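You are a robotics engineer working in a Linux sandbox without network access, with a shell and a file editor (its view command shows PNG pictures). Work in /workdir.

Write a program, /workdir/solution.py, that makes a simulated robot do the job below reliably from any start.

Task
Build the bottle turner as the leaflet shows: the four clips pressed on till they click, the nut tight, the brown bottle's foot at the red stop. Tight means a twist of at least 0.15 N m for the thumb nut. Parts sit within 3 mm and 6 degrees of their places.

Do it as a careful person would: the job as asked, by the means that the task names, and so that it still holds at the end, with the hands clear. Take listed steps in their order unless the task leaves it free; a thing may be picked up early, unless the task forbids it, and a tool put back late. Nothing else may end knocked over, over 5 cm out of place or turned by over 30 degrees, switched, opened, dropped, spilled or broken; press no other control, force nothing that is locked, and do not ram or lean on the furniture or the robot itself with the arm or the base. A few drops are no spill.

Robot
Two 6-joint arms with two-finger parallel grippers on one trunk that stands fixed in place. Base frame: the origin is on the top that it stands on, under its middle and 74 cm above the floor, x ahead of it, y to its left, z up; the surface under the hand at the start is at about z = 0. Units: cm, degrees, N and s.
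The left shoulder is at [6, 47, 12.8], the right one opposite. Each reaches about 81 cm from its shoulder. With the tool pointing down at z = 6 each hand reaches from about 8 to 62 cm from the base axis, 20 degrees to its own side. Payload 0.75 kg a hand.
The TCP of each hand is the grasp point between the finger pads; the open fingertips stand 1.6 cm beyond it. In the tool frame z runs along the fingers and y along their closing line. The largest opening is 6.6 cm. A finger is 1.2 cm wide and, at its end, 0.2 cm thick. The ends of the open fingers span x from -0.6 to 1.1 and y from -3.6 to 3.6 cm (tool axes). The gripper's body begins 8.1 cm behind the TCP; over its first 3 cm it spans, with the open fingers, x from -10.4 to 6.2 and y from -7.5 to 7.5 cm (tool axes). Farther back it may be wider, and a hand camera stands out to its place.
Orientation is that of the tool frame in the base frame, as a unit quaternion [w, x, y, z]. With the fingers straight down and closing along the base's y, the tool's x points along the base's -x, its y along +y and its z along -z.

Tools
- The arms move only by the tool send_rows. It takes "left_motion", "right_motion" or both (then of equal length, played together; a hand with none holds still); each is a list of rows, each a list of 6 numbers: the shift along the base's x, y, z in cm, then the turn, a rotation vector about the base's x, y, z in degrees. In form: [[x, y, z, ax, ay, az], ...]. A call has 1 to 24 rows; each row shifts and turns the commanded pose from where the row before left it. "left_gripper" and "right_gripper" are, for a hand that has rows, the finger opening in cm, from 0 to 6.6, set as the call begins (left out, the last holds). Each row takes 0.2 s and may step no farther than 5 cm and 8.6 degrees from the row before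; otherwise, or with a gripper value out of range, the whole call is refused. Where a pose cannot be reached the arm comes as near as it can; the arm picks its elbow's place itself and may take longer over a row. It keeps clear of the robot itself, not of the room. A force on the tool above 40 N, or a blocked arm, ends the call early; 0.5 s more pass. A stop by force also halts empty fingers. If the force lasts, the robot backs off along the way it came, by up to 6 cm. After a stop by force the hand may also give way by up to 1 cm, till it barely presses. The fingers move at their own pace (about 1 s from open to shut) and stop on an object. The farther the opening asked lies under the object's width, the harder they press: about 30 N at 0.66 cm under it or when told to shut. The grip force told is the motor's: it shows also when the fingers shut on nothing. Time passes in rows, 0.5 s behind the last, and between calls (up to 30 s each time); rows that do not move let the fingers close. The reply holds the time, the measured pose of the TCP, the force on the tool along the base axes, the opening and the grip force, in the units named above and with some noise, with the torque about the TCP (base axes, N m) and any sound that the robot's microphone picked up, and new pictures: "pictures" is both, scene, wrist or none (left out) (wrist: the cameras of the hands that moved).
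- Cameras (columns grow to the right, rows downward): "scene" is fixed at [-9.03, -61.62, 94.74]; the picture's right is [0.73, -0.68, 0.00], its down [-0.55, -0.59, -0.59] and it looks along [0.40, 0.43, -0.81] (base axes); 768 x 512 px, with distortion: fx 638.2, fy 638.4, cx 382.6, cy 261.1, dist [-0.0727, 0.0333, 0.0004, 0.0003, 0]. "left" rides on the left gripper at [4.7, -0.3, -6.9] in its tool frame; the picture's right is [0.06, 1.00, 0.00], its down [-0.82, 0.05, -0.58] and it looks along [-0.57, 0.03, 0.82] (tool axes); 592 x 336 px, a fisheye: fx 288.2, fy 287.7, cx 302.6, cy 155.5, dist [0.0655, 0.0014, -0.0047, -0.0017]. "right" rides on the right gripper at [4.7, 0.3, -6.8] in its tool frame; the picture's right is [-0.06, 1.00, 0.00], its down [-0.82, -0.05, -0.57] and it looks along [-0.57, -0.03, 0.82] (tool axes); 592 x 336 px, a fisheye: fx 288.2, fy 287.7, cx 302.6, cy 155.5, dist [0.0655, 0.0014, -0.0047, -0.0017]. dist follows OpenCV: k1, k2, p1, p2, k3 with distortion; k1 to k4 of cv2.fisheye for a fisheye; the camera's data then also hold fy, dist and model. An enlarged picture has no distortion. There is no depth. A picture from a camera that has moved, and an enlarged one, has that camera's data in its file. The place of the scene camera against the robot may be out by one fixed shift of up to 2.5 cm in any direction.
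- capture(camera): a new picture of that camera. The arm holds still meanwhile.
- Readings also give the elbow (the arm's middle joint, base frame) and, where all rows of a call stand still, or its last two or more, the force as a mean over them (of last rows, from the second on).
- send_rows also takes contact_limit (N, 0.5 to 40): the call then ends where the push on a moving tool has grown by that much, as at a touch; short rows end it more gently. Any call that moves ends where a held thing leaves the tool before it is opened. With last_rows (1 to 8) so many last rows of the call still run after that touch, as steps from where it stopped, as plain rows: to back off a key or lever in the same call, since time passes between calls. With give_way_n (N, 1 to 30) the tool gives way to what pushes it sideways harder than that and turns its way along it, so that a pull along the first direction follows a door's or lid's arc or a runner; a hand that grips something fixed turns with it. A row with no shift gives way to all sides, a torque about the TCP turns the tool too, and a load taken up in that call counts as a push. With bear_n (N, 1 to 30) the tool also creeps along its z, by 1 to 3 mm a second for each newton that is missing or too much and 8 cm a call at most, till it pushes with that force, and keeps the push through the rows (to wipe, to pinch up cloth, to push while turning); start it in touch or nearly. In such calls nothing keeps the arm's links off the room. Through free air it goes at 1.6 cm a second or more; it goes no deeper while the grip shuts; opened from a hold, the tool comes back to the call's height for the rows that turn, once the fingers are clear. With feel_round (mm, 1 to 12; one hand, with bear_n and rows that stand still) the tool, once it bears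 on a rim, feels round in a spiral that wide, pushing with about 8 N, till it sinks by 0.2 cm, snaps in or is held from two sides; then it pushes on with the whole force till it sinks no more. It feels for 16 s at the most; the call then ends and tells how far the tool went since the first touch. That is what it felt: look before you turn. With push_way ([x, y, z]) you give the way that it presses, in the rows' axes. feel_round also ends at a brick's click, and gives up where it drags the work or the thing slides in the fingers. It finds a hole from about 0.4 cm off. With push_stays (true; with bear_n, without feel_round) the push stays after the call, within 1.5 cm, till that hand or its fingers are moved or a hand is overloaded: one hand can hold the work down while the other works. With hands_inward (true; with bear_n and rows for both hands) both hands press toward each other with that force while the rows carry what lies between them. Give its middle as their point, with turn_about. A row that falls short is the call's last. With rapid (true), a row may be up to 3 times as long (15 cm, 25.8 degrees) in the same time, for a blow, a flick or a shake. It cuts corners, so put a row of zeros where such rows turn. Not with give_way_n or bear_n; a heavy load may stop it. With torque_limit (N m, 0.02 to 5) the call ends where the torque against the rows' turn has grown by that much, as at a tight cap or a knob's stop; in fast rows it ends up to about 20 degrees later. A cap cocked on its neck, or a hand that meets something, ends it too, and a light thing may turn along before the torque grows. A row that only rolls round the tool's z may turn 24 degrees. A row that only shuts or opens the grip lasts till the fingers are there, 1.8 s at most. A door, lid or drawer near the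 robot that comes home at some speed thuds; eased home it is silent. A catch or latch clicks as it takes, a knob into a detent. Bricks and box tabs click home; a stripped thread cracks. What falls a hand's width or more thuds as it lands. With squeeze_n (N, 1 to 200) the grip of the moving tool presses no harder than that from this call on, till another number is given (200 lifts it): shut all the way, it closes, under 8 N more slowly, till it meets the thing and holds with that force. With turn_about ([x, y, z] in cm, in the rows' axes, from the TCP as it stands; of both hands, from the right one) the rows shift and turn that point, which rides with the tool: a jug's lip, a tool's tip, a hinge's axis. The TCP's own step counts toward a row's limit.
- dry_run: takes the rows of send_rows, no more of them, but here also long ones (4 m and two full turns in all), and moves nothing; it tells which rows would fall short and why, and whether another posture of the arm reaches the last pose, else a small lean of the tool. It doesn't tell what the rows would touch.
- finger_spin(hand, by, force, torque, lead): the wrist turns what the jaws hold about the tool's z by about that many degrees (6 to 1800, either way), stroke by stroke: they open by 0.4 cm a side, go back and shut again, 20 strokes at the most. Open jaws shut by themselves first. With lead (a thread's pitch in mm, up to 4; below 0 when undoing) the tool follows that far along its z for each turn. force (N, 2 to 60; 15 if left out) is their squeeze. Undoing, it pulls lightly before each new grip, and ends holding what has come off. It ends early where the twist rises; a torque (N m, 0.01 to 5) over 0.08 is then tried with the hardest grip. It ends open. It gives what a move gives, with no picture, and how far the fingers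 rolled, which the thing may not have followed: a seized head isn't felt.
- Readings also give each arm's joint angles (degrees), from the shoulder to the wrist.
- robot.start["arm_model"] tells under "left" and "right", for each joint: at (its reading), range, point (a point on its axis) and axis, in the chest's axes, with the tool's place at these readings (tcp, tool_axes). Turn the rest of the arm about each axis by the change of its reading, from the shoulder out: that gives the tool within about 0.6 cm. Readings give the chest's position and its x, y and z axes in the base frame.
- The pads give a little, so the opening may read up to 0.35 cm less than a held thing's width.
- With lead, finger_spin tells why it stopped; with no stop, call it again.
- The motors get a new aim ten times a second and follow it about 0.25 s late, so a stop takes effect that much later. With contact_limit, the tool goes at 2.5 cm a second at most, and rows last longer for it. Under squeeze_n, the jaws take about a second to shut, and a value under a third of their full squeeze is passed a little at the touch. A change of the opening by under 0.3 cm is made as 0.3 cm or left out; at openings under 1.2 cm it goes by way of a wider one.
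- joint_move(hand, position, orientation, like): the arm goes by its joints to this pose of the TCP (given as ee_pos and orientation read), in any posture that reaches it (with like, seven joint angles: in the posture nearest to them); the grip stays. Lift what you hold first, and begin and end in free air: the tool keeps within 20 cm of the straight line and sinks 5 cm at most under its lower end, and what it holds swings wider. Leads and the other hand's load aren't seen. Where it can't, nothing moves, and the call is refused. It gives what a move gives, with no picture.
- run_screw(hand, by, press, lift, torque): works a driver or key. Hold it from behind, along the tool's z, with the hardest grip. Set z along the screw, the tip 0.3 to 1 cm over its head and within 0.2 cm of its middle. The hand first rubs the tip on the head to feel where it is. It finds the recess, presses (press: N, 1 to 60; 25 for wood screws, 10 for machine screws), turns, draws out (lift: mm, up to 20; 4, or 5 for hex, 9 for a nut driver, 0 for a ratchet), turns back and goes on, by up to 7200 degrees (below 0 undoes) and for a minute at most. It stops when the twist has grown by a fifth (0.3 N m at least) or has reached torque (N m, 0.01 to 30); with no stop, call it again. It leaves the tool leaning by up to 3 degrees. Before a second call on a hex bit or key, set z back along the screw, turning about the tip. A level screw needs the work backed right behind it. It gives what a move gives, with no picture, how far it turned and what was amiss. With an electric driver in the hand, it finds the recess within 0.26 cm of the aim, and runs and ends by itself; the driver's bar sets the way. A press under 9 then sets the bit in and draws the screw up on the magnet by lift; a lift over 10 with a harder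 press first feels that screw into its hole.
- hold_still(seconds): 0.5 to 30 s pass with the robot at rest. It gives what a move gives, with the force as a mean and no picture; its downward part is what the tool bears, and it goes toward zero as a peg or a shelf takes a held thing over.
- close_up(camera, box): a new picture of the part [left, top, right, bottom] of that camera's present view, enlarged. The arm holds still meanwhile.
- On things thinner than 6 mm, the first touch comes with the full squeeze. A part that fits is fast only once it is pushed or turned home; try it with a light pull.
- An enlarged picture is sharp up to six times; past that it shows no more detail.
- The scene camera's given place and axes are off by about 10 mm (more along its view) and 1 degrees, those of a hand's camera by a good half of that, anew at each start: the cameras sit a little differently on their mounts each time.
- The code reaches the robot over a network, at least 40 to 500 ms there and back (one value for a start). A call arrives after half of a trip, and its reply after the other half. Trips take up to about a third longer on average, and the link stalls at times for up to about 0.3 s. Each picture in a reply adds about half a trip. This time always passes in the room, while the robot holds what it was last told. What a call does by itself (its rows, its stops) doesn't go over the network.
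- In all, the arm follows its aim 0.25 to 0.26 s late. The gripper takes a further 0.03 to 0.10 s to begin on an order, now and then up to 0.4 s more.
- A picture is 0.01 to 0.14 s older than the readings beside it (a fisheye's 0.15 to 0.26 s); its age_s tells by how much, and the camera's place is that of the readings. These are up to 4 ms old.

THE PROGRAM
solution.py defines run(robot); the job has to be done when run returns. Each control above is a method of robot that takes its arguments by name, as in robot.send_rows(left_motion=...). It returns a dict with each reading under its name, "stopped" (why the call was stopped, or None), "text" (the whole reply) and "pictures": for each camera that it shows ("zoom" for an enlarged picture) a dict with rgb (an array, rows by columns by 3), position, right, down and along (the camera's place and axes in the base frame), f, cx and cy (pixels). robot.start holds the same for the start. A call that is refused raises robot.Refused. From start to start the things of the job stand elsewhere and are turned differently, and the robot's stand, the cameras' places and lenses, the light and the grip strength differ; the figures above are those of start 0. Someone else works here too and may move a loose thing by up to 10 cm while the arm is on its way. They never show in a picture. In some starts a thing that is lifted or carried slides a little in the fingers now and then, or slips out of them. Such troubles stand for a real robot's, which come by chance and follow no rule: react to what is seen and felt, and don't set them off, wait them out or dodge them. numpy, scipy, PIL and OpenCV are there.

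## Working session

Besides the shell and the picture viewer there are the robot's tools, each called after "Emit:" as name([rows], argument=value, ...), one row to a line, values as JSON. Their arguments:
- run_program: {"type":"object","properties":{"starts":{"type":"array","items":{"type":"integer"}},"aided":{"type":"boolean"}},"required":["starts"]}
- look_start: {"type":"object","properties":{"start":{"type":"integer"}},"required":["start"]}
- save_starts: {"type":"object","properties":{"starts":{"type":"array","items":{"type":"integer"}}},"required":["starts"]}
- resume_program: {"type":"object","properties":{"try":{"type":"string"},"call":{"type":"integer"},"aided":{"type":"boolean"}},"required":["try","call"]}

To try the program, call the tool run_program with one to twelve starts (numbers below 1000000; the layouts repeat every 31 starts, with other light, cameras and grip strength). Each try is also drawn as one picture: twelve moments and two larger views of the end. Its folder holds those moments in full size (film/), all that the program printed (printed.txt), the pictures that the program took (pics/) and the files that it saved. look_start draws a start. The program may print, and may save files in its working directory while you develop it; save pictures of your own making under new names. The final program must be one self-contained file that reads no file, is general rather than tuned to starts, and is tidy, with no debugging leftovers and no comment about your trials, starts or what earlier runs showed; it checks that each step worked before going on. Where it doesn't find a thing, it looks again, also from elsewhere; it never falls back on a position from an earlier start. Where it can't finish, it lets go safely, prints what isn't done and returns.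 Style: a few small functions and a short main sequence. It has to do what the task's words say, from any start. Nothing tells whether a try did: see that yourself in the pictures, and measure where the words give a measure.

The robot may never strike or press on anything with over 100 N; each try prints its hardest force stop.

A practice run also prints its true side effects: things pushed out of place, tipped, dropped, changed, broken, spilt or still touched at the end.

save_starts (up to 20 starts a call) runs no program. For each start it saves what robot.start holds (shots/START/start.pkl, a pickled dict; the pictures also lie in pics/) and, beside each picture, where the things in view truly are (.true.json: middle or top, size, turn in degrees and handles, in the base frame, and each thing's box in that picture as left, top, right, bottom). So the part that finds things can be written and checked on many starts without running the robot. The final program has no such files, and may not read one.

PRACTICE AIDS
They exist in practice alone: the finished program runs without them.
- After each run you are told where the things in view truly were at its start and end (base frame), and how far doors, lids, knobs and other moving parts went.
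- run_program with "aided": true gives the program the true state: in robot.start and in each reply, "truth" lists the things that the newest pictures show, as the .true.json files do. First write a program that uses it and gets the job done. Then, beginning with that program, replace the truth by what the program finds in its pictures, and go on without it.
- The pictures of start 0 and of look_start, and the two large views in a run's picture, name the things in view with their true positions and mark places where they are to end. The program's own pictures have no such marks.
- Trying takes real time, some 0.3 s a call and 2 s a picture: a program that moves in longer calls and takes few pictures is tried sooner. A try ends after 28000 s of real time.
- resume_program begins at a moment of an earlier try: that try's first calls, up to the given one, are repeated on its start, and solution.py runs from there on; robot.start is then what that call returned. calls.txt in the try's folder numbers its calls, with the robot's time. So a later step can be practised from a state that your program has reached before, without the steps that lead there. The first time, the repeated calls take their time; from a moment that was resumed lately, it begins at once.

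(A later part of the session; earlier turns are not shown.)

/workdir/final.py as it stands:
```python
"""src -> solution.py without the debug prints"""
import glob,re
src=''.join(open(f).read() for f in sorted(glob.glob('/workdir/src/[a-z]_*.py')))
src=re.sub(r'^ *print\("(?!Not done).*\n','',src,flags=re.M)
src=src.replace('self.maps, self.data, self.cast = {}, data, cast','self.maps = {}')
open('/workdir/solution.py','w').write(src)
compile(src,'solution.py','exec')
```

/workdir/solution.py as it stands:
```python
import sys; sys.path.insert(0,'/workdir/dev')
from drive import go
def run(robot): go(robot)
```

View /workdir/runs/058_start161/film.png

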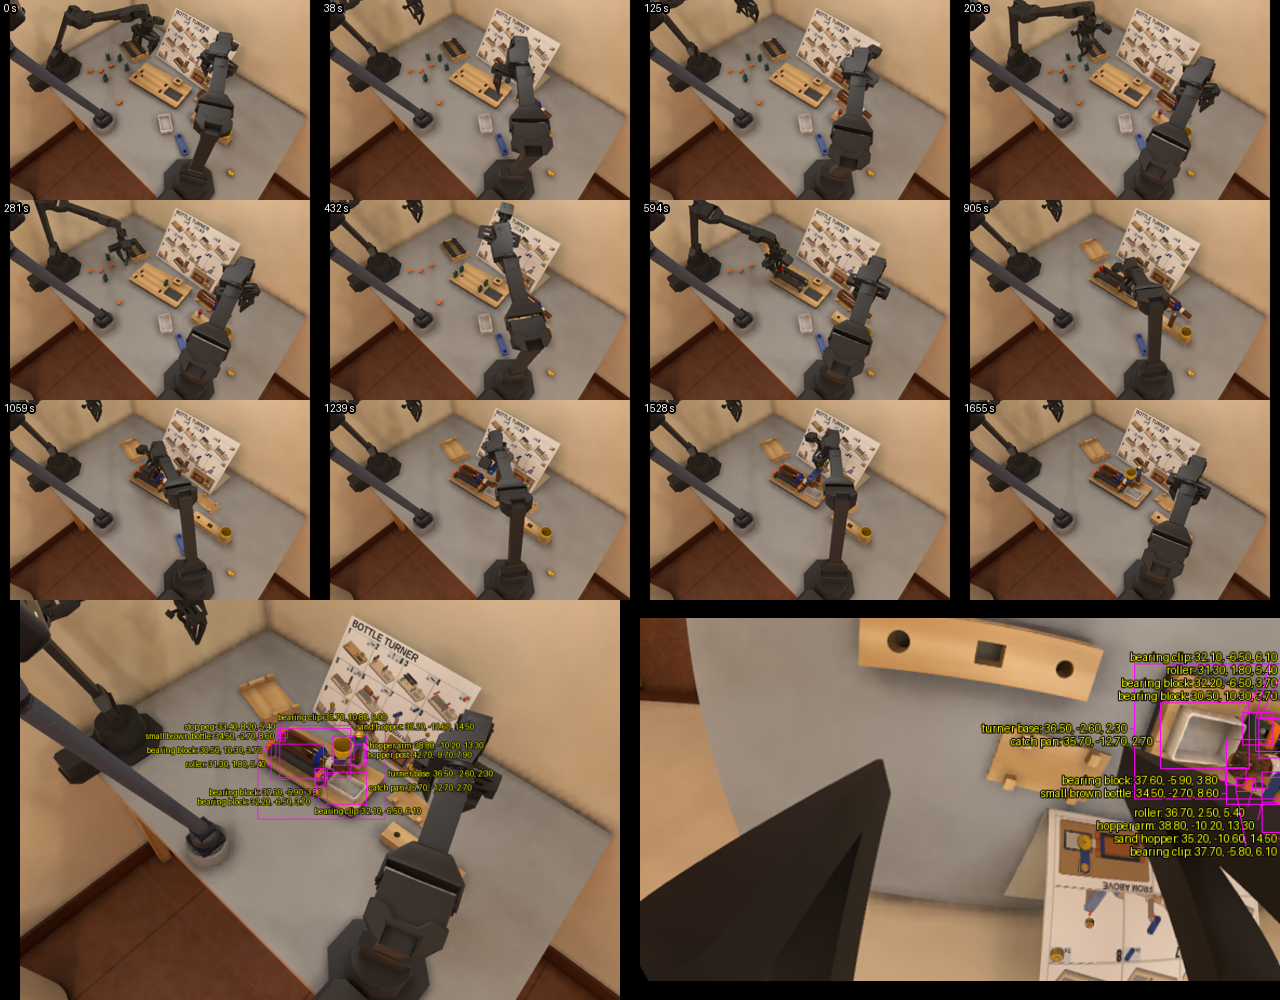

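```bash
cd /workdir && cp -r src tmp/src_058 && python3 final.py && wc solution.py && awk 'length>130{print FNR": "length}' solution.py; grep -n "print(" solution.py; python3 -m pyflakes solution.py 2>&1 | head; sed -n 1,390p solution.py
```

```text
 1592  9994 79304 solution.py
1550:            print(f"Setback: {setback}.")
1581:            print(f"While withdrawing, {setback}.")
1591:        print(f"Not done: {reason}. Still to fit:", ", ".join(thing.kind.name for thing in bench.loose(*STOCK)))
python3.13: No module named pyflakes
"""Build the bottle turner.

Each part has a small model whose outline is fitted to the hand cameras' pictures: to find it, to see how it sits in
the fingers, to steer it into its seat and to check it there. A step that meets a Setback looks again and is repeated.
"""
from collections import namedtuple
from contextlib import suppress
from functools import lru_cache
from itertools import islice, product

import cv2
import numpy as np
from scipy.optimize import least_squares
from scipy.spatial.transform import Rotation

# ---------------------------------------------------------------- geometry (cm, degrees)


def unit(v):
    v = np.asarray(v, float)
    return v / np.maximum(np.linalg.norm(v, axis=-1, keepdims=True), 1e-12)


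def frame(shift=(0, 0, 0), turn=(0, 0, 0)):
    pose = np.eye(4)
    pose[:3, :3] = cv2.Rodrigues(np.radians(np.asarray(turn, float)))[0]
    pose[:3, 3] = shift
    return pose


def about_y(angle):
    return frame(turn=(0, angle, 0))


def about_z(angle):
    return frame(turn=(0, 0, angle))


ALONG_X = about_y(90)


def from_axes(axes, origin):
    u, _, v = np.linalg.svd(np.transpose(axes))
    pose = frame(origin)
    pose[:3, :3] = u @ v
    return pose


def inv(pose):
    back = np.eye(4)
    back[:3, :3] = pose[:3, :3].T
    back[:3, 3] = -pose[:3, :3].T @ pose[:3, 3]
    return back


def apply(pose, points):
    return np.asarray(points, float) @ pose[:3, :3].T + pose[:3, 3]


def gap(a, b):
    """The shift and turn, in the outer axes, that take pose a to pose b."""
    turn = Rotation.from_matrix(b[:3, :3] @ a[:3, :3].T).as_rotvec(degrees=True)
    return np.r_[b[:3, 3] - a[:3, 3], turn]


def moved(pose, shift=(0, 0, 0), turn=(0, 0, 0)):
    """The pose shifted, and turned about its own origin, in the outer axes."""
    new = frame(turn=turn) @ pose
    new[:3, 3] = pose[:3, 3] + shift
    return new


def heading_of(pose):
    return np.degrees(np.arctan2(pose[1, 0] - pose[0, 1], pose[0, 0] + pose[1, 1]))


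def is_upright(pose):
    return pose[2, 2] > 0.7


def carry(pose, pivot):
    """The matrix that takes a small shift and turn of the frame pivot into the axes of pose."""
    link = inv(pose) @ pivot
    matrix = np.kron(np.eye(2), link[:3, :3])
    matrix[:3, 3:] = np.radians(np.cross(link[:3, 3], link[:3, :3].T).T)
    return matrix


def spread(pose, pivot, shift, turn):
    """Covariance, in the axes of pose, of errors that are given in the frame pivot."""
    root = carry(pose, pivot) * np.r_[np.broadcast_to(shift, 3), np.broadcast_to(turn, 3)]
    return root @ root.T


def rect(width, depth, z, x=0, y=0, radius=0):
    angles = np.linspace(0, np.pi / 2, 5 if radius else 1)
    return np.array([[x + a * (width / 2 - radius) + radius * np.cos(t),
                      y + b * (depth / 2 - radius) + radius * np.sin(t), z]
                     for k, (a, b) in enumerate([(1, 1), (-1, 1), (-1, -1), (1, -1)])
                     for t in angles + k * np.pi / 2])


def box(colour, low, high):
    (x, y, _), (width, depth, _) = np.add(low, high) / 2, np.subtract(high, low)
    return loft(colour, [rect(width, depth, z, x, y) for z in (low[2], high[2])])


def circle(diameter, z, x=0, y=0):
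    t = np.arange(32) * np.pi / 16
    return np.c_[x + diameter / 2 * np.cos(t), y + diameter / 2 * np.sin(t), np.full(32, z)]


def loft(colour, rings, pose=np.eye(4)):
    """A stack of convex rings as (colour, edges, solids); an edge is two ends and two face normals."""
    ring = apply(pose, rings)
    ahead = np.roll(ring, -1, 1)
    side = unit(np.cross(ahead[1:] - ring[:-1], ring[1:] - ahead[:-1]))
    axis = np.tile(unit(np.cross(ring[0], ahead[0]).sum(0)), (1, ring.shape[1], 1))
    faces = np.concatenate([-axis, side, axis])
    around = np.stack([ring, ahead, faces[:-1], faces[1:]], 2)
    along = np.stack([ring[:-1], ring[1:], side, np.roll(side, 1, 1)], 2)
    solids = []
    for k, normals in enumerate(side):
        normals = np.r_[normals, axis[0, :1], -axis[0, :1]]
        solids.append((normals, (normals @ np.r_[ring[k], ring[k + 1]].T).max(1)))
    return colour, np.r_[around.reshape(-1, 4, 3), along.reshape(-1, 4, 3)], solids


def turned(colour, profile, pose=np.eye(4)):
    return loft(colour, [circle(diameter, z) for diameter, z in profile], pose)


def rim(colour, ring, hole=True):
    """The border of an upward face, with the colour outside it (a hole) or inside it."""
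    ahead = np.roll(ring, -1, 0)
    up = np.tile([0.0, 0.0, 1.0], (len(ring), 1))
    away = unit(np.cross(up, ahead - ring)) * (1 if hole else -1)
    return colour, np.stack([ring, ahead, up, away], 1), []


def band(colour, diameter, x, way):
    """The border of a painted band round the x axis; way points off the paint."""
    ring = apply(ALONG_X, circle(diameter, x))
    return colour, np.stack([ring, np.roll(ring, -1, 0), unit(ring * [0, 1, 1]), np.tile([way, 0, 0], (32, 1))], 1), []


class Shape:
    """Convex solids, and points along their edges."""

    def __init__(self, step, *pieces):
        self.solids = [solid for piece in pieces for solid in piece[2]]
        edges = np.concatenate([piece[1] for piece in pieces])
        owner = np.concatenate([np.full(len(piece[1]), k) for k, piece in enumerate(pieces)])
        length = np.linalg.norm(edges[:, 1] - edges[:, 0], axis=1)
        count = np.maximum(np.round(length / step), 1).astype(int)
        part = np.concatenate([(np.arange(n) + 0.5) / n for n in count])
        start, end, one, two = np.repeat(edges, count, 0).transpose(1, 0, 2)
        owner = np.repeat(owner, count)
        points = start + part[:, None] * (end - start)
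        is_rim = np.array([not piece[2] for piece in pieces])[owner]
        keep = is_rim | (self.distance(points + 0.01 * one) > 1e-4) & (self.distance(points + 0.01 * two) > 1e-4)
        self.points, self.way, self.one, self.two = points[keep], unit(end - start)[keep], one[keep], two[keep]
        self.is_rim = is_rim[keep]
        self.length = np.repeat(length / count, count)[keep]
        self.colour = np.array([piece[0] for piece in pieces])[owner[keep]]
        self.low, self.high = points.min(0), points.max(0)

    def distance(self, points):
        return np.min([(points @ normals.T - limits).max(1) for normals, limits in self.solids], 0)

    def hides(self, eye, points, grow):
        hidden = np.zeros(len(points), bool)
        for normals, limits in self.solids:
            rate = (points - eye) @ normals.T
            at = (limits + grow - normals @ eye) / np.where(rate == 0, 1e-12, rate)
            hidden |= np.where(rate < 0, at, 0).max(1, initial=0) < np.where(rate >= 0, at, 1).min(1, initial=1)
        return hidden


# ---------------------------------------------------------------- fitting shapes to pictures


def ramp(x, low, high):
    return np.clip((x - low) / (high - low), 0, 1)


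TABLE = (4, 64), (-62, 62)  # the stretch of x and y that is searched

# How much a pixel looks like each material, from a = log red/green, b = log blue/green, v = log green.
COLOURS = {
    "green": lambda a, b, v: ramp(a, -0.03, -0.22) * ramp(b, 0.15, 0) * ramp(v, 5.45, 5.3),
    "orange": lambda a, b, v: ramp(a, 0.15, 0.45) * ramp(b, -0.25, -0.45),
    "red": lambda a, b, v: ramp(a, 0.5, 0.85) * ramp(b, -0.65, -0.45),
    "brown": lambda a, b, v: ramp(a + 0.25 * b, 0.15, 0.35),
    "lit brown": lambda a, b, v: ramp(a + 0.25 * b, 0, 0.3) - 1.2 * np.maximum(v, 4.4),
    "glass": lambda a, b, v: 0.8 * ramp(a, 0.05, 0.45) + 0.7 * ramp(v, 5.2, 4.3),
    "blue": lambda a, b, v: ramp(b, 0.1, 0.3),
    "lit blue": lambda a, b, v: 2 * v + ramp(b, 0.1, 0.3),
    "yellow": lambda a, b, v: ramp(b + 0.8 * a, -0.35, -0.7),
    "lit yellow": lambda a, b, v: ramp(b, -0.15, -0.55),
    "wood": lambda a, b, v: ramp(b, -0.1, -0.3) * ramp(a, -0.25, -0.15) * ramp(v, 3.8, 4.4),
    "lit wood": lambda a, b, v: 2.5 * v + 1.5 * ramp(b, -0.05, -0.25),
    "black": lambda a, b, v: ramp(v, 5.1, 4.3) * ramp(np.hypot(a - 0.05, b + 0.05), 0.6, 0.2),
    "white": lambda a, b, v: 4 * cv2.dilate(v, np.ones((3, 3))),
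    "grey": lambda a, b, v: ramp(a - b, 0.2, 0.1),
    "paper": lambda a, b, v: 4 * v + 2 * b,
}


def sample(image, pixels):
    flat = pixels.reshape(len(pixels), -1, 2).astype(np.float32)
    values = cv2.remap(image, flat, None, cv2.INTER_LINEAR, borderMode=cv2.BORDER_REPLICATE)
    return values.reshape(pixels.shape[:-1] + image.shape[2:])


class Picture:
    """An enlarged (pinhole) picture, its camera's pose and its colour cast."""

    def __init__(self, data, pose, cast):
        self.image = cv2.GaussianBlur(np.asarray(data["rgb"], np.float32), (0, 0), 0.7)
        self.focal, self.centre, self.pose = data["f"], np.array([data["cx"], data["cy"]]), pose
        red, green, blue = cv2.split(np.log(self.image + 6))
        self.tints = red - green - np.float32(cast[0]), blue - green - np.float32(cast[1]), green
        self.maps = {}

    def likeness(self, colour, blur=0):
        if (colour, blur) not in self.maps:
            self.maps[colour, blur] = (cv2.GaussianBlur(self.likeness(colour), (0, 0), blur) if blur
                                       else COLOURS[colour](*self.tints).astype(np.float32))
        return self.maps[colour, blur]

    def project(self, points):
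        local = apply(inv(self.pose), points)
        return local[..., :2] / np.maximum(local[..., 2:], 1e-3) * self.focal + self.centre

    def shows(self, points, covers=()):
        """Which points lie in the picture and behind none of the (shape, pose) covers."""
        pixels = self.project(points)
        seen = (pixels > 4).all(1) & (pixels < np.array(self.image.shape[1::-1]) - 5).all(1)
        for shape, pose in covers:
            eye = apply(inv(pose), self.pose[:3, 3])
            seen[seen] = ~shape.hides(eye, apply(inv(pose), points[seen]), 0.08)
        return seen


class Outline:
    """A shape's visible edges: pixels, outward normals, and how the pixels follow the pose."""

    def __init__(self, picture, shape, pose, covers):
        eye = apply(inv(pose), picture.pose[:3, 3])
        sight = unit(eye - shape.points)
        one, two = (shape.one * sight).sum(1), (shape.two * sight).sum(1)
        crease = (np.minimum(one, two) > 0.1) & ((shape.one * shape.two).sum(1) < 0.9)
        i = np.flatnonzero(np.where(shape.is_rim, one > 0.1, (one * two < 0) | crease) & (shape.colour != ""))
        i = i[~shape.hides(eye, shape.points[i], -0.01)]
        shown = picture.shows(apply(pose, shape.points[i]), covers)
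        self.whole, i = shown.sum() / max(len(i), 1), i[shown]
        outward = shape.two[i] + shape.one[i] * ~shape.is_rim[i, None]
        backed = shape.hides(eye, 30 * (shape.points[i] + 0.03 * outward - eye) + eye, -0.01)
        self.colour = np.where(~shape.is_rim[i] & (crease[i] | backed), "any", shape.colour[i])
        self.index, self.points, self.border = i, shape.points[i], self.colour != "any"
        self.pixels = picture.project(apply(pose, self.points))
        self.motion = np.stack([picture.project(apply(pose @ frame(d[:3], d[3:]), self.points)) - self.pixels
                                for d in np.eye(6) * 1e-3], -1) * 1e3
        along = (self.motion[..., :3] * shape.way[i, None]).sum(-1)
        self.normal = unit(along[:, ::-1] * [1, -1])
        self.normal *= np.sign(np.einsum("ni,nij,nj->n", self.normal, self.motion[..., :3], outward))[:, None]
        self.slope = np.einsum("ni,nij->nj", self.normal, self.motion)
        self.length = np.minimum(np.linalg.norm(along, axis=1) * shape.length[i], 12)

    def contrast(self, picture, pixels, width, blur=0):
        """The fall of the material's likeness across the outline, at pixels (points by trials by 2)."""
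        fall = np.zeros(pixels.shape[:2])
        for colour in set(self.colour[self.border]):
            k, image = self.colour == colour, picture.likeness(colour, blur)
            step = width * self.normal[k, None]
            fall[k] = sample(image, pixels[k] - step) - sample(image, pixels[k] + step)
        return np.clip(fall, -1, 1)

    def offsets(self, picture, reach):
        """How far the picture's edges lie from the outline, and how clear they are (over 0.5: of the right colour)."""
        steps = np.arange(-reach - 2, reach + 3)
        line = self.pixels[:, None] + steps[:, None] * self.normal[:, None]
        beside = 1.3 * self.normal[:, None, ::-1] * [1, -1]
        rgb = sum(sample(picture.image, line + k * beside) for k in (-1, 0, 1)) / 3
        steep = np.linalg.norm(rgb[:, 2:] - rgb[:, :-2], axis=2)
        peak = (steep[:, 1:-1] >= steep[:, 2:]) & (steep[:, 1:-1] >= steep[:, :-2])
        clear = peak * ramp(steep[:, 1:-1], 3, 9) * (0.5 + 0.5 * ramp(self.contrast(picture, line[:, 2:-2], 2.5), 0.08, 0.35))
        best = (clear * (1 + steep[:, 1:-1] / 300) * np.exp(-(steps[2:-2] / reach) ** 2)).argmax(1)
        rows = np.arange(len(best))
        before, at, after = (steep[rows, best + k] for k in range(3))
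        fine = 0.5 * (before - after) / np.minimum(before - 2 * at + after, -1e-6)
        return steps[best + 2] + fine.clip(-1, 1), clear[rows, best]


def likely_steps(picture, outline, cov):
    """A few pose changes within cov that put the outline on its material's borders."""
    random = np.random.default_rng(0)
    root = np.linalg.cholesky(cov)
    motion, length = outline.motion @ root, outline.length * outline.border
    loose = np.sqrt((np.square(outline.slope @ root)).sum(1).mean())
    widest = max(2, np.linalg.norm(outline.pixels.std(0)) / 4)
    trials, jitter = np.zeros((1, 6)), 1.3
    while jitter * loose > 1.5 or len(trials) == 1:
        trials = np.r_[trials, trials[random.integers(len(trials), size=700)] + jitter * random.normal(size=(700, 6))]
        width = 2 ** round(np.log2(np.clip(jitter * loose / 3, 2, min(widest, 16))))
        pixels = outline.pixels[:, None] + (motion @ trials.T).transpose(0, 2, 1)
        score = length @ outline.contrast(picture, pixels, width, width / 2) / length.sum()
        trials = trials[np.argsort(0.004 * (trials ** 2).sum(1) - score)[:20]]
        jitter *= 0.55
    return trials[[0, 4, 19]] @ root.T


class Fit:
    """A shape's pose in a picture; share is how much of its border was found, score counts all its edges."""

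    def __init__(self, picture, shape, guess, cov, covers, step, reaches):
        self.pose, self.cov = guess @ frame(step[:3], step[3:]), cov
        self.share = self.score = self.seen = self.whole = 0.0
        prior = np.linalg.inv(cov)
        for reach in reaches:
            outline = Outline(picture, shape, self.pose, covers)
            if outline.border.sum() < 8:
                return
            offset, clear = outline.offsets(picture, reach)
            drift = gap(np.eye(4), inv(guess) @ self.pose)
            weight = clear ** 2 * outline.length / max(outline.length @ outline.border, 100) * 80
            step = np.zeros(6)
            for scale in np.maximum(reach * np.array([0.7, 0.35, 0.2, 0.1]), 0.6):
                pull = outline.slope.T * weight / (1 + ((offset - outline.slope @ step) / scale) ** 2)
                self.cov = np.linalg.inv(prior + pull @ outline.slope)
                step = self.cov @ (pull @ offset - prior @ drift)
            self.pose = self.pose @ frame(step[:3], step[3:])
        miss = abs(offset - outline.slope @ step)
        self.seen, self.whole = outline.length @ outline.border, outline.whole
        self.share = (ramp(clear, 0.5, 1) * (miss < 1.5)) @ outline.length / self.seen
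        edges = (np.sqrt(clear) / (1 + miss ** 2)) @ outline.length / outline.length.sum()
        self.score = 0.35 * self.share + 0.65 * edges - 0.0015 * drift @ prior @ drift

    def doubt(self, place):
        """How uncertain this place on the shape is left, sideways."""
        sideways = carry(place, np.eye(4))[:2]
        return np.sqrt(np.linalg.eigvalsh(sideways @ self.cov @ sideways.T)[-1])


def fit(picture, shape, guess, cov, covers=()):
    """The best fit of the shape near the guessed pose."""
    outline = Outline(picture, shape, guess, covers)
    starts = [(np.zeros(6), (3, 3, 2))]
    if outline.border.sum() >= 8:
        starts += zip(likely_steps(picture, outline, cov), [(4, 3, 3, 2), (8, 5, 3, 2), (6, 4, 3, 2)])
    return max((Fit(picture, shape, guess, cov, covers, *start) for start in starts), key=lambda found: found.score)


def places(picture, colour, size, heights, covers, count):
    """Likely (x, y, heading) of a patch of this colour and size on level planes, the best first."""
    cell = 0.25 if max(size) < 6 or colour == "white" else 0.5
    xs, ys = np.arange(*TABLE[0], cell), np.arange(*TABLE[1], cell)
    image, plan = picture.likeness(colour), 0
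    if colour == "white":
        image = ramp(image - picture.likeness(colour, 4), 0.03, 0.3)
    for height in heights:
        plane = np.stack(np.meshgrid(xs, ys, [height], indexing="ij"), -1)[:, :, 0]
        seen = picture.shows(plane[::4, ::4].reshape(-1, 3), covers).reshape(-1, len(ys[::4]))
        plan += sample(image, picture.project(plane)).clip(0, 1) * cv2.resize(np.float32(seen), plane.shape[1::-1]) / len(heights)
    reach = int((np.hypot(*size) / 2 + 1.5) / cell)
    offsets = np.stack(np.meshgrid(*[np.arange(-reach, reach + 1) * cell] * 2, [0], indexing="ij"), -1)[:, :, 0]
    headings = range(0, 180, 10) if max(size) > 4 else [0]
    scores = []
    for heading in headings:
        out = (abs(apply(about_z(-heading), offsets)[..., :2]) - np.array(size) / 2).max(-1)
        inside = (out <= 0) & ((out > -0.4) | (colour != "white"))
        around = (out > 0.5) & (out < 1.5) | (out < -1) & (colour == "white")
        scores.append(cv2.filter2D(plan, -1, inside / inside.sum() - 0.7 * around / around.sum()))
    score, found = np.max(scores, 0), []
    while len(found) < count and score.max() > 0.15:
        i, j = np.unravel_index(score.argmax(), score.shape)
        found.append((xs[i], ys[j], headings[np.argmax([s[i, j] for s in scores])]))
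        score[np.linalg.norm(plane[..., :2] - found[-1][:2], axis=2) < max(2.2, max(size) / 5)] = 0
    return found


# ---------------------------------------------------------------- the hand and the parts


def fingers(width):
    pieces = []
    for way in (1, -1):
        sections = [(-8, -2.7, 2.6, 0.9, 3.0), (-5.5, -2.8, 3.0, 0.7, 2.9), (-3, -1.86, 1.69, 0.45, 2.16),
                    (1.55, -0.21, 0.78, 0, 0.165)]
```

Emit:
run_program(starts=[200,201,202,203,204,205,206,207,208,209,210,211])

```text
start 200: the program ran to its end; ended at 1421 s after 925 calls; force stops 0; side effects: none; picture: runs/059_start200/film.png
truly, at the start (base frame, cm): turner base middle [34.2, 4.1, 2.3], turned -115.0 degrees; bearing block middle [18.6, 44.1, 2.5], turned -96.0 degrees; bearing block middle [22.3, 36.6, 2.5], turned -90.0 degrees; bearing block middle [30.3, 36.4, 2.5], turned -59.0 degrees; bearing block middle [31.6, 30.6, 2.5], turned -86.0 degrees; roller middle [39.5, 37.8, 2.3], turned -77.0 degrees; roller middle [45.8, 39.3, 2.3], turned -77.0 degrees; small brown bottle middle [54.2, -32.6, 3.7], turned -92.0 degrees; stop peg middle [35.8, -26.8, 4.7], turned 92.0 degrees; hopper post middle [36.0, -33.5, 7.2], turned -88.0 degrees; hopper arm middle [24.2, -27.5, 0.6], turned 150.0 degrees; sand hopper middle [36.2, -41.3, 3.7], turned 92.0 degrees; catch pan middle [14.9, -13.4, 1.5], turned -77.0 degrees; bearing clip middle [24.6, 49.4, 0.7], turned -84.0 degrees; bearing clip middle [25.6, 43.6, 0.7], turned -82.0 degrees; bearing clip middle [33.9, 24.7, 0.7], turned -92.0 degrees
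truly, at the end (base frame, cm): turner base middle [34.2, 4.1, 2.3], turned -115.0 degrees; bearing block middle [35.6, 18.1, 3.7], turned -115.0 degrees; bearing block middle [33.4, 0.7, 3.7], turned -115.0 degrees; bearing block middle [40.4, 16.0, 3.7], turned -115.0 degrees; bearing block middle [28.5, 2.9, 3.7], turned -115.0 degrees; roller middle [36.9, 8.2, 5.4], turned -114.0 degrees; roller middle [31.9, 10.4, 5.4], turned -115.0 degrees; small brown bottle middle [32.4, 4.9, 8.7], turned -114.0 degrees; stop peg middle [37.0, 14.9, 5.4], turned 180.0 degrees; hopper post middle [35.8, -5.3, 7.9], turned -115.0 degrees; hopper arm middle [32.2, -3.6, 13.3], turned -115.0 degrees; sand hopper middle [28.9, -2.1, 14.5], turned 159.0 degrees; catch pan middle [28.1, -4.2, 2.7], turned -115.0 degrees; bearing clip middle [33.5, 0.6, 6.0], turned -114.0 degrees; bearing clip middle [28.5, 2.9, 6.0], turned -115.0 degrees; bearing clip middle [40.4, 16.0, 6.0], turned -114.0 degrees

start 201: the program ran to its end; ended at 1684 s after 915 calls; force stops 0; side effects: none; picture: runs/059_start201/film.png
truly, at the start (base frame, cm): turner base middle [36.4, -6.7, 2.3], turned -82.0 degrees; bearing block middle [28.4, 40.0, 2.5], turned -93.0 degrees; bearing block middle [18.3, 17.8, 2.5], turned -101.0 degrees; bearing block middle [28.5, 28.1, 2.5], turned -97.0 degrees; bearing block middle [19.9, 6.8, 2.5], turned -64.0 degrees; roller middle [37.1, 27.5, 2.3], turned -95.0 degrees; roller middle [43.4, 26.9, 2.3], turned -95.0 degrees; small brown bottle middle [45.3, -41.4, 3.7], turned -91.0 degrees; stop peg middle [35.5, -28.6, 4.7], turned 82.0 degrees; hopper post middle [34.5, -35.2, 7.2], turned -98.0 degrees; hopper arm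 middle [25.0, -46.5, 0.6], turned 156.0 degrees; sand hopper middle [33.4, -42.9, 3.7], turned 82.0 degrees; catch pan middle [17.9, -31.8, 1.5], turned -81.0 degrees; bearing clip middle [14.4, 35.4, 0.7], turned -124.0 degrees; bearing clip middle [27.8, 35.1, 0.7], turned -67.0 degrees; bearing clip middle [19.3, 22.6, 0.7], turned -77.0 degrees
truly, at the end (base frame, cm): turner base middle [36.4, -6.7, 2.3], turned -82.0 degrees; bearing block middle [30.0, 5.9, 3.7], turned -82.0 degrees; bearing block middle [35.2, 6.7, 3.7], turned -82.0 degrees; bearing block middle [32.3, -10.7, 3.7], turned -82.0 degrees; bearing block middle [37.5, -10.0, 3.7], turned -82.0 degrees; roller middle [36.4, -1.7, 5.4], turned -82.0 degrees; roller middle [31.1, -2.4, 5.4], turned -82.0 degrees; small brown bottle middle [34.4, -6.9, 8.7], turned -82.0 degrees; stop peg middle [32.9, 4.0, 5.4], turned 161.0 degrees; hopper post middle [42.8, -13.7, 7.9], turned -82.0 degrees; hopper arm middle [38.9, -14.3, 13.3], turned -82.0 degrees; sand hopper middle [35.3, -14.8, 14.5], turned 119.0 degrees; catch pan middle [35.8, -16.9, 2.7], turned -82.0 degrees; bearing clip middle [37.6, -10.0, 6.0], turned -83.0 degrees; bearing clip middle [30.0, 5.9, 6.0], turned -82.0 degrees; bearing clip middle [35.2, 6.7, 6.0], turned -81.0 degrees
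Setback: the clip can't be brought to its place as it is held.
Setback: the clip needs another grip.

start 202: the program ran to its end; ended at 1856 s after 1035 calls; force stops 0; side effects: none; picture: runs/059_start202/film.png
truly, at the start (base frame, cm): turner base middle [34.2, 1.3, 2.3], turned -88.0 degrees; bearing block middle [35.9, 47.9, 2.5], turned -121.0 degrees; bearing block middle [18.9, 31.1, 2.5], turned -72.0 degrees; bearing block middle [39.9, 20.2, 2.5], turned -84.0 degrees; bearing block middle [23.6, 22.4, 2.5], turned -122.0 degrees; roller middle [44.2, 39.6, 2.3], turned -86.0 degrees; roller middle [50.6, 40.1, 2.3], turned -86.0 degrees; small brown bottle middle [47.0, -30.8, 3.7], turned -99.0 degrees; stop peg middle [34.3, -25.1, 4.7], turned 82.0 degrees; hopper post middle [33.4, -31.8, 7.2], turned -98.0 degrees; hopper arm middle [23.0, -35.5, 0.6], turned 165.0 degrees; sand hopper middle [32.3, -39.5, 3.7], turned 82.0 degrees; catch pan middle [20.1, -18.9, 1.5], turned -106.0 degrees; bearing clip middle [36.1, 35.1, 0.7], turned -86.0 degrees; bearing clip middle [32.9, 28.3, 0.7], turned -69.0 degrees; bearing clip middle [26.2, 34.0, 0.7], turned -120.0 degrees
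truly, at the end (base frame, cm): turner base middle [34.2, 1.3, 2.3], turned -88.0 degrees; bearing block middle [29.2, 14.6, 3.7], turned -89.0 degrees; bearing block middle [29.6, -2.2, 3.7], turned -89.0 degrees; bearing block middle [34.9, -2.1, 3.7], turned -88.0 degrees; bearing block middle [34.4, 14.8, 3.7], turned -88.0 degrees; roller middle [34.7, 6.3, 5.4], turned -88.0 degrees; roller middle [29.3, 6.2, 5.4], turned -89.0 degrees; small brown bottle middle [32.2, 1.3, 8.7], turned -88.0 degrees; stop peg middle [31.9, 12.3, 5.4], turned 151.0 degrees; hopper post middle [39.8, -6.3, 7.9], turned -88.0 degrees; hopper arm middle [35.8, -6.4, 13.3], turned -89.0 degrees; sand hopper middle [32.2, -6.5, 14.5], turned 115.0 degrees; catch pan middle [32.4, -8.7, 2.7], turned -88.0 degrees; bearing clip middle [29.5, -2.2, 6.0], turned -89.0 degrees; bearing clip middle [29.2, 14.6, 6.0], turned -89.0 degrees; bearing clip middle [34.9, -2.1, 6.0], turned -89.0 degrees
Setback: the stop peg didn't go in.
Setback: the clip isn't where it was.

start 203: the program ran to its end; ended at 935 s after 577 calls; force stops 8, the hardest at 47 N; side effects: none; picture: runs/059_start203/film.png
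truly, at the start (base frame, cm): turner base middle [33.5, 7.7, 2.3], turned -91.0 degrees; bearing block middle [32.1, 50.0, 2.5], turned -121.0 degrees; bearing block middle [32.8, 42.5, 2.5], turned -119.0 degrees; bearing block middle [30.3, 33.4, 2.5], turned -75.0 degrees; bearing block middle [28.4, 28.5, 2.5], turned -60.0 degrees; roller middle [42.2, 39.3, 2.3], turned -83.0 degrees; roller middle [48.5, 40.1, 2.3], turned -83.0 degrees; small brown bottle middle [48.2, -34.1, 3.7], turned -70.0 degrees; stop peg middle [35.6, -23.3, 4.7], turned 79.0 degrees; hopper post middle [34.3, -29.8, 7.2], turned -101.0 degrees; hopper arm middle [18.3, -32.1, 0.6], turned -175.0 degrees; sand hopper middle [32.9, -37.5, 3.7], turned 79.0 degrees; catch pan middle [13.9, -9.8, 1.5], turned -113.0 degrees; bearing clip middle [31.1, 36.9, 0.7], turned -97.0 degrees; bearing clip middle [19.0, 39.1, 0.7], turned -120.0 degrees; bearing clip middle [18.5, 27.1, 0.7], turned -89.0 degrees
truly, at the end (base frame, cm): turner base middle [33.5, 7.7, 2.3], turned -91.0 degrees; bearing block middle [29.0, 21.1, 3.7], turned -91.0 degrees; bearing block middle [34.2, 21.0, 3.7], turned -91.0 degrees; bearing block middle [28.9, 4.3, 3.7], turned -91.0 degrees; bearing block middle [34.1, 4.3, 3.7], turned -91.0 degrees; roller middle [34.2, 12.5, 5.4], turned -90.0 degrees; roller middle [28.9, 12.5, 5.4], turned -90.0 degrees; small brown bottle middle [48.2, -34.1, 3.7], turned -70.0 degrees; stop peg middle [31.6, 18.7, 5.4], turned 152.0 degrees; hopper post middle [34.3, -29.8, 7.2], turned -101.0 degrees; hopper arm middle [18.3, -32.1, 0.6], turned -175.0 degrees; sand hopper middle [32.9, -37.5, 3.7], turned 79.0 degrees; catch pan middle [13.9, -9.8, 1.5],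 turned -113.0 degrees; bearing clip middle [28.9, 4.3, 6.0], turned 91.0 degrees; bearing clip middle [34.1, 3.7, 6.0], turned 89.0 degrees; bearing clip middle [29.0, 21.1, 6.0], turned -90.0 degrees
Setback: the clip isn't where it was.
Setback: a clip didn't click.
Setback: a clip didn't click.
Setback: a clip didn't click.
Setback: a clip didn't click.
Setback: a clip didn't click.
Setback: a clip didn't click.
Setback: a clip didn't click.
Setback: a clip didn't click.
Not done: a clip didn't click. Still to fit: bottle, hopper, hopper post, hopper arm, thumb nut, catch pan

start 204: the program ran to its end; ended at 1543 s after 806 calls; force stops 0; side effects: none; picture: runs/059_start204/film.png
truly, at the start (base frame, cm): turner base middle [29.5, 6.2, 2.3], turned -70.0 degrees; bearing block middle [29.7, 49.6, 2.5], turned -115.0 degrees; bearing block middle [28.3, 41.7, 2.5], turned -77.0 degrees; bearing block middle [29.1, 32.7, 2.5], turned -77.0 degrees; bearing block middle [30.7, 26.3, 2.5], turned -81.0 degrees; roller middle [42.8, 35.9, 2.3], turned -58.0 degrees; roller middle [48.2, 39.3, 2.3], turned -58.0 degrees; small brown bottle middle [44.5, -33.0, 3.7], turned -90.0 degrees; stop peg middle [36.2, -22.5, 4.7], turned 83.0 degrees; hopper post middle [35.4, -29.2, 7.2], turned -97.0 degrees; hopper arm middle [27.4, -39.4, 0.6], turned -171.0 degrees; sand hopper middle [34.4, -36.9, 3.7], turned 83.0 degrees; catch pan middle [18.5, -19.6, 1.5], turned -84.0 degrees; bearing clip middle [19.0, 34.9, 0.7], turned -94.0 degrees; bearing clip middle [10.9, 26.4, 0.7], turned -95.0 degrees; bearing clip middle [30.5, 35.8, 0.7], turned -89.0 degrees
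truly, at the end (base frame, cm): turner base middle [29.5, 6.2, 2.3], turned -70.0 degrees; bearing block middle [25.5, 19.0, 3.7], turned 110.0 degrees; bearing block middle [20.5, 17.2, 3.7], turned -70.0 degrees; bearing block middle [26.3, 1.4, 3.7], turned -70.0 degrees; bearing block middle [31.3, 3.2, 3.7], turned -70.0 degrees; roller middle [28.5, 11.0, 5.4], turned -69.0 degrees; roller middle [23.4, 9.2, 5.4], turned -70.0 degrees; small brown bottle middle [27.6, 5.6, 8.7], turned -69.0 degrees; hopper post middle [37.2, 0.7, 7.9], turned -70.0 degrees; hopper arm middle [33.5, -0.6, 13.3], turned -71.0 degrees; sand hopper middle [30.1, -1.8, 14.5], turned 112.0 degrees; catch pan middle [31.0, -3.8, 2.7], turned -70.0 degrees; bearing clip middle [31.4, 3.3, 6.1], turned 111.0 degrees; bearing clip middle [26.3, 1.4, 6.0], turned -69.0 degrees; bearing clip middle [25.5, 19.0, 6.0], turned -69.0 degrees; bearing clip middle [20.5, 17.2, 6.0], turned -70.0 degrees

start 205: the program ran to its end; ended at 1473 s after 952 calls; force stops 3, the hardest at 44 N; side effects: none; picture: runs/059_start205/film.png
truly, at the start (base frame, cm): turner base middle [30.7, 3.3, 2.3], turned -84.0 degrees; bearing block middle [35.7, 40.1, 2.5], turned -118.0 degrees; bearing block middle [38.3, 30.3, 2.5], turned -125.0 degrees; bearing block middle [19.1, 34.8, 2.5], turned -83.0 degrees; bearing block middle [31.7, 29.6, 2.5], turned -78.0 degrees; roller middle [46.3, 38.7, 2.3], turned -103.0 degrees; roller middle [52.5, 37.3, 2.3], turned -103.0 degrees; small brown bottle middle [47.3, -36.6, 3.7], turned -94.0 degrees; stop peg middle [37.0, -21.5, 4.7], turned 90.0 degrees; hopper post middle [36.9, -28.2, 7.2], turned -90.0 degrees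; hopper arm middle [26.1, -37.1, 0.6], turned 170.0 degrees; sand hopper middle [36.9, -36.0, 3.7], turned 90.0 degrees; catch pan middle [29.3, -21.7, 1.5], turned -98.0 degrees; bearing clip middle [28.7, 44.3, 0.7], turned -68.0 degrees; bearing clip middle [17.5, 28.1, 0.7], turned -81.0 degrees; bearing clip middle [14.3, 32.7, 0.7], turned -70.0 degrees
truly, at the end (base frame, cm): turner base middle [30.7, 3.3, 2.3], turned -84.0 degrees; bearing block middle [26.4, -0.6, 3.7], turned 95.0 degrees; bearing block middle [24.8, 16.1, 3.7], turned 95.0 degrees; bearing block middle [30.1, 16.7, 3.7], turned -84.0 degrees; bearing block middle [31.8, 0.0, 3.8], turned -84.0 degrees; roller middle [31.0, 8.4, 5.4], turned 96.0 degrees; roller middle [25.6, 7.8, 5.4], turned 95.0 degrees; small brown bottle middle [28.8, 3.1, 8.6], turned -84.0 degrees; stop peg middle [27.7, 14.0, 5.4], turned -169.0 degrees; hopper post middle [36.9, -4.0, 7.9], turned -84.0 degrees; hopper arm middle [33.0, -4.3, 13.3], turned -85.0 degrees; sand hopper middle [29.3, -4.7, 14.5], turned 124.0 degrees; catch pan middle [29.8, -6.9, 2.7], turned -84.0 degrees; bearing clip middle [26.4, -0.6, 6.0], turned -84.0 degrees; bearing clip middle [24.8, 16.1, 6.0], turned -85.0 degrees; bearing clip middle [31.9, 0.0, 6.1], turned 95.0 degrees
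Setback: a clip didn't click.
Setback: the clip didn't stay in its place.
Setback: a clip didn't click.

start 206: the program ran to its end; ended at 1626 s after 863 calls; force stops 0; side effects: none; picture: runs/059_start206/film.png
truly, at the start (base frame, cm): turner base middle [36.3, 3.9, 2.3], turned -94.0 degrees; bearing block middle [28.3, 50.8, 2.5], turned -114.0 degrees; bearing block middle [19.6, 27.1, 2.5], turned -80.0 degrees; bearing block middle [28.8, 37.7, 2.5], turned -99.0 degrees; bearing block middle [29.1, 24.1, 2.5], turned -84.0 degrees; roller middle [36.4, 34.1, 2.3], turned -89.0 degrees; roller middle [42.8, 34.2, 2.3], turned -89.0 degrees; small brown bottle middle [45.7, -35.7, 3.7], turned -99.0 degrees; stop peg middle [35.0, -25.1, 4.7], turned 80.0 degrees; hopper post middle [33.8, -31.7, 7.2], turned -100.0 degrees; hopper arm middle [24.7, -38.0, 0.6], turned -164.0 degrees; sand hopper middle [32.5, -39.4, 3.7], turned 80.0 degrees; catch pan middle [13.6, -10.2, 1.5], turned -114.0 degrees; bearing clip middle [33.8, 49.5, 0.7], turned -113.0 degrees; bearing clip middle [13.3, 28.0, 0.7], turned -120.0 degrees; bearing clip middle [22.6, 35.2, 0.7], turned -56.0 degrees
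truly, at the end (base frame, cm): turner base middle [36.3, 3.9, 2.3], turned -94.0 degrees; bearing block middle [31.4, 0.8, 3.7], turned 85.0 degrees; bearing block middle [36.7, 0.5, 3.7], turned -94.0 degrees; bearing block middle [38.0, 17.2, 3.7], turned -94.0 degrees; bearing block middle [32.7, 17.6, 3.7], turned -95.0 degrees; roller middle [37.4, 8.8, 5.4], turned -94.0 degrees; roller middle [32.0, 9.1, 5.4], turned -95.0 degrees; small brown bottle middle [34.3, 4.0, 8.7], turned -94.0 degrees; stop peg middle [35.1, 15.0, 5.4], turned 166.0 degrees; hopper post middle [41.1, -4.3, 7.9], turned -94.0 degrees; hopper arm middle [37.1, -4.0, 13.3], turned -94.0 degrees; sand hopper middle [33.5, -3.7, 14.5], turned 127.0 degrees; catch pan middle [33.5, -5.9, 2.7], turned -94.0 degrees; bearing clip middle [38.0, 17.2, 6.0], turned 87.0 degrees; bearing clip middle [36.8, 0.5, 6.0], turned -95.0 degrees; bearing clip middle [31.4, 0.8, 6.0], turned -94.0 degrees

start 207: the program ran to its end; ended at 1445 s after 876 calls; force stops 0; side effects: none; picture: runs/059_start207/film.png
truly, at the start (base frame, cm): turner base middle [35.8, -3.6, 2.3], turned -79.0 degrees; bearing block middle [30.8, 40.1, 2.5], turned -60.0 degrees; bearing block middle [30.4, 33.2, 2.5], turned -113.0 degrees; bearing block middle [24.8, 26.6, 2.5], turned -94.0 degrees; bearing block middle [18.5, 7.0, 2.5], turned -59.0 degrees; roller middle [37.4, 28.3, 2.3], turned -90.0 degrees; roller middle [43.8, 28.3, 2.3], turned -90.0 degrees; small brown bottle middle [51.7, -44.9, 3.7], turned -126.0 degrees; stop peg middle [36.1, -35.3, 4.7], turned 90.0 degrees; hopper post middle [36.1, -42.0, 7.2], turned -90.0 degrees; hopper arm middle [25.4,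 -44.0, 0.6], turned -179.0 degrees; sand hopper middle [36.1, -49.8, 3.7], turned 90.0 degrees; catch pan middle [17.1, -23.5, 1.5], turned -103.0 degrees; bearing clip middle [17.5, 33.7, 0.7], turned -110.0 degrees; bearing clip middle [23.9, 31.4, 0.7], turned -70.0 degrees; bearing clip middle [20.3, 12.1, 0.7], turned -110.0 degrees
truly, at the end (base frame, cm): turner base middle [35.8, -3.6, 2.3], turned -79.0 degrees; bearing block middle [31.9, -7.7, 3.7], turned -79.0 degrees; bearing block middle [28.8, 8.7, 3.7], turned -79.0 degrees; bearing block middle [34.0, 9.7, 3.7], turned -79.0 degrees; bearing block middle [37.1, -6.8, 3.7], turned -79.0 degrees; roller middle [35.5, 1.7, 5.4], turned -79.0 degrees; roller middle [30.3, 0.5, 5.4], turned -80.0 degrees; small brown bottle middle [33.9, -3.9, 8.7], turned -79.0 degrees; stop peg middle [31.8, 6.9, 5.4], turned 147.0 degrees; hopper post middle [42.5, -10.2, 7.9], turned -79.0 degrees; hopper arm middle [38.7, -11.0, 13.3], turned -80.0 degrees; sand hopper middle [35.1, -11.6, 14.5], turned 165.0 degrees; catch pan middle [35.7, -13.8, 2.7], turned -79.0 degrees; bearing clip middle [31.8, -7.7, 6.0], turned 101.0 degrees; bearing clip middle [37.1, -6.7, 6.0], turned 100.0 degrees; bearing clip middle [34.0, 9.8, 6.0], turned -79.0 degrees
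Setback: the clip can't be brought to its place as it is held.
Setback: the clip needs another grip.

start 208: the program ran to its end; ended at 1644 s after 1025 calls; force stops 0; side effects: none; picture: runs/059_start208/film.png
truly, at the start (base frame, cm): turner base middle [34.6, 11.5, 2.3], turned -88.0 degrees; bearing block middle [18.8, 47.1, 2.5], turned -99.0 degrees; bearing block middle [28.4, 46.9, 2.5], turned -107.0 degrees; bearing block middle [23.6, 30.6, 2.5], turned -81.0 degrees; bearing block middle [27.8, 34.1, 2.5], turned -117.0 degrees; roller middle [40.1, 41.9, 2.3], turned -99.0 degrees; roller middle [46.4, 40.9, 2.3], turned -99.0 degrees; small brown bottle middle [48.7, -26.5, 3.7], turned -112.0 degrees; stop peg middle [34.5, -17.9, 4.7], turned 85.0 degrees; hopper post middle [33.9, -24.6, 7.2], turned -95.0 degrees; hopper arm middle [25.0, -26.7, 0.6], turned 171.0 degrees; sand hopper middle [33.2, -32.4, 3.7], turned 85.0 degrees; catch pan middle [21.4, -7.6, 1.5], turned -89.0 degrees; bearing clip middle [23.1, 53.8, 0.7], turned -99.0 degrees; bearing clip middle [30.1, 50.8, 0.7], turned -104.0 degrees; bearing clip middle [21.3, 42.2, 0.7], turned -89.0 degrees
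truly, at the end (base frame, cm): turner base middle [34.6, 11.5, 2.3], turned -88.0 degrees; bearing block middle [29.5, 24.8, 3.7], turned -88.0 degrees; bearing block middle [35.4, 8.2, 3.8], turned -88.0 degrees; bearing block middle [30.0, 8.0, 3.8], turned -88.0 degrees; bearing block middle [34.8, 25.0, 3.7], turned -88.0 degrees; roller middle [35.2, 16.6, 5.4], turned 92.0 degrees; roller middle [29.6, 16.3, 5.4], turned 91.0 degrees; small brown bottle middle [32.6, 11.4, 8.6], turned -88.0 degrees; stop peg middle [32.2, 22.5, 5.4], turned 137.0 degrees; hopper post middle [40.2, 3.9, 7.9], turned -88.0 degrees; hopper arm middle [36.3, 3.8, 13.3], turned -89.0 degrees; sand hopper middle [32.7, 3.7, 14.5], turned 138.0 degrees; catch pan middle [32.9, 1.4, 2.7], turned -88.0 degrees; bearing clip middle [29.8, 8.0, 6.1], turned 92.0 degrees; bearing clip middle [34.8, 25.0, 6.0], turned 92.0 degrees; bearing clip middle [35.5, 8.2, 6.1], turned 92.0 degrees

start 209: the program ran to its end; ended at 1589 s after 882 calls; force stops 0; side effects: none; picture: runs/059_start209/film.png
truly, at the start (base frame, cm): turner base middle [29.0, 4.9, 2.3], turned -99.0 degrees; bearing block middle [18.0, 36.8, 2.5], turned -116.0 degrees; bearing block middle [28.6, 36.9, 2.5], turned -93.0 degrees; bearing block middle [31.6, 33.1, 2.5], turned -92.0 degrees; bearing block middle [33.9, 24.4, 2.5], turned -92.0 degrees; roller middle [43.3, 36.1, 2.3], turned -78.0 degrees; roller middle [49.6, 37.4, 2.3], turned -78.0 degrees; small brown bottle middle [43.6, -28.3, 3.7], turned -95.0 degrees; stop peg middle [34.5, -25.1, 4.7], turned 87.0 degrees; hopper post middle [34.1, -31.8, 7.2], turned -93.0 degrees; hopper arm middle [24.0, -34.7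, 0.6], turned 171.0 degrees; sand hopper middle [33.7, -39.6, 3.7], turned 87.0 degrees; catch pan middle [20.2, -21.8, 1.5], turned -67.0 degrees; bearing clip middle [20.7, 47.9, 0.7], turned -56.0 degrees; bearing clip middle [23.4, 38.9, 0.7], turned -85.0 degrees; bearing clip middle [12.9, 28.6, 0.7], turned -111.0 degrees
truly, at the end (base frame, cm): turner base middle [29.0, 4.9, 2.3], turned -99.0 degrees; bearing block middle [26.5, 18.9, 3.7], turned -99.0 degrees; bearing block middle [31.7, 18.1, 3.7], turned -99.0 degrees; bearing block middle [23.9, 2.3, 3.7], turned -99.0 degrees; bearing block middle [29.1, 1.5, 3.7], turned -99.0 degrees; roller middle [30.5, 9.7, 5.4], turned -99.0 degrees; roller middle [25.1, 10.5, 5.4], turned -99.0 degrees; small brown bottle middle [27.1, 5.4, 8.7], turned -99.0 degrees; stop peg middle [28.8, 16.1, 5.4], turned 173.0 degrees; hopper post middle [33.1, -3.6, 7.9], turned -99.0 degrees; hopper arm middle [29.2, -2.9, 13.3], turned -100.0 degrees; sand hopper middle [25.6, -2.3, 14.5], turned 126.0 degrees; catch pan middle [25.5, -4.6, 2.7], turned -99.0 degrees; bearing clip middle [29.2, 1.5, 6.0], turned -99.0 degrees; bearing clip middle [23.9, 2.3, 6.0], turned -99.0 degrees; bearing clip middle [31.7, 18.1, 6.0], turned 80.0 degrees

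start 210: the program ran to its end; ended at 1549 s after 859 calls; force stops 0; side effects: none; picture: runs/059_start210/film.png
truly, at the start (base frame, cm): turner base middle [35.2, -3.2, 2.3], turned -78.0 degrees; bearing block middle [28.6, 37.8, 2.5], turned -107.0 degrees; bearing block middle [30.5, 31.9, 2.5], turned -101.0 degrees; bearing block middle [19.5, 25.2, 2.5], turned -70.0 degrees; bearing block middle [17.5, 5.1, 2.5], turned -124.0 degrees; roller middle [41.0, 32.1, 2.3], turned -119.0 degrees; roller middle [46.6, 29.0, 2.3], turned -119.0 degrees; small brown bottle middle [57.9, -40.1, 3.7], turned -54.0 degrees; stop peg middle [34.9, -35.3, 4.7], turned 91.0 degrees; hopper post middle [35.1, -42.0, 7.2], turned -89.0 degrees; hopper arm middle [25.4, -48.7, 0.6], turned 171.0 degrees; sand hopper middle [35.3, -49.8, 3.7], turned 91.0 degrees; catch pan middle [20.9, -27.8, 1.5], turned -57.0 degrees; bearing clip middle [14.3, 30.6, 0.7], turned -109.0 degrees; bearing clip middle [26.2, 27.8, 0.7], turned -119.0 degrees; bearing clip middle [30.7, 18.5, 0.7], turned -93.0 degrees
truly, at the end (base frame, cm): turner base middle [35.2, -3.2, 2.3], turned -78.0 degrees; bearing block middle [27.8, 8.9, 3.7], turned -78.0 degrees; bearing block middle [31.3, -7.5, 3.8], turned -78.0 degrees; bearing block middle [33.0, 10.0, 3.7], turned -77.0 degrees; bearing block middle [36.6, -6.4, 3.7], turned -77.0 degrees; roller middle [29.5, 0.6, 5.4], turned 102.0 degrees; roller middle [34.9, 1.7, 5.4], turned 103.0 degrees; small brown bottle middle [33.3, -3.7, 8.6], turned -77.0 degrees; stop peg middle [30.9, 7.2, 5.4], turned 168.0 degrees; hopper post middle [42.1, -9.7, 7.9], turned -78.0 degrees; hopper arm middle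 [38.3, -10.5, 13.3], turned -78.0 degrees; sand hopper middle [34.7, -11.3, 14.5], turned 148.0 degrees; catch pan middle [35.4, -13.4, 2.7], turned -78.0 degrees; bearing clip middle [36.7, -6.3, 6.0], turned 103.0 degrees; bearing clip middle [31.2, -7.6, 6.1], turned -77.0 degrees; bearing clip middle [33.0, 10.0, 6.0], turned -78.0 degrees
Setback: the clip can't be brought to its place as it is held.
Setback: the clip needs another grip.

start 211: the program ran to its end; ended at 1487 s after 843 calls; force stops 0; side effects: none; picture: runs/059_start211/film.png
truly, at the start (base frame, cm): turner base middle [36.2, 6.8, 2.3], turned -66.0 degrees; bearing block middle [30.7, 46.4, 2.5], turned -60.0 degrees; bearing block middle [19.3, 41.2, 2.5], turned -116.0 degrees; bearing block middle [28.4, 36.8, 2.5], turned -125.0 degrees; bearing block middle [29.4, 29.0, 2.5], turned -86.0 degrees; roller middle [39.7, 37.8, 2.3], turned -75.0 degrees; roller middle [45.9, 39.4, 2.3], turned -75.0 degrees; small brown bottle middle [54.0, -32.0, 3.7], turned -83.0 degrees; stop peg middle [34.0, -19.4, 4.7], turned 95.0 degrees; hopper post middle [34.7, -26.1, 7.2], turned -85.0 degrees; hopper arm middle [27.0, -37.9, 0.6], turned -176.0 degrees; sand hopper middle [35.4, -33.8, 3.7], turned 95.0 degrees; catch pan middle [14.8, -15.1, 1.5], turned -121.0 degrees; bearing clip middle [18.0, 46.4, 0.7], turned -57.0 degrees; bearing clip middle [31.3, 32.6, 0.7], turned -85.0 degrees; bearing clip middle [20.2, 35.5, 0.7], turned -117.0 degrees
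truly, at the end (base frame, cm): turner base middle [36.2, 6.8, 2.3], turned -66.0 degrees; bearing block middle [33.4, 1.8, 3.7], turned -66.0 degrees; bearing block middle [26.4, 17.1, 3.7], turned -66.0 degrees; bearing block middle [31.2, 19.3, 3.7], turned 115.0 degrees; bearing block middle [38.2, 4.1, 3.7], turned -65.0 degrees; roller middle [34.7, 11.7, 5.4], turned -65.0 degrees; roller middle [29.9, 9.3, 5.4], turned -66.0 degrees; small brown bottle middle [34.4, 6.1, 8.7], turned -65.0 degrees; stop peg middle [29.8, 16.0, 5.4], turned 151.0 degrees; hopper post middle [44.3, 2.0, 7.9], turned -66.0 degrees; hopper arm middle [40.7, 0.4, 13.3], turned -66.0 degrees; sand hopper middle [37.4, -1.1, 14.5], turned 131.0 degrees; catch pan middle [38.5, -3.0, 2.7], turned -65.0 degrees; bearing clip middle [38.3, 4.1, 6.0], turned 114.0 degrees; bearing clip middle [31.2, 19.3, 6.0], turned -65.0 degrees; bearing clip middle [33.4, 1.8, 6.0], turned 114.0 degrees
```

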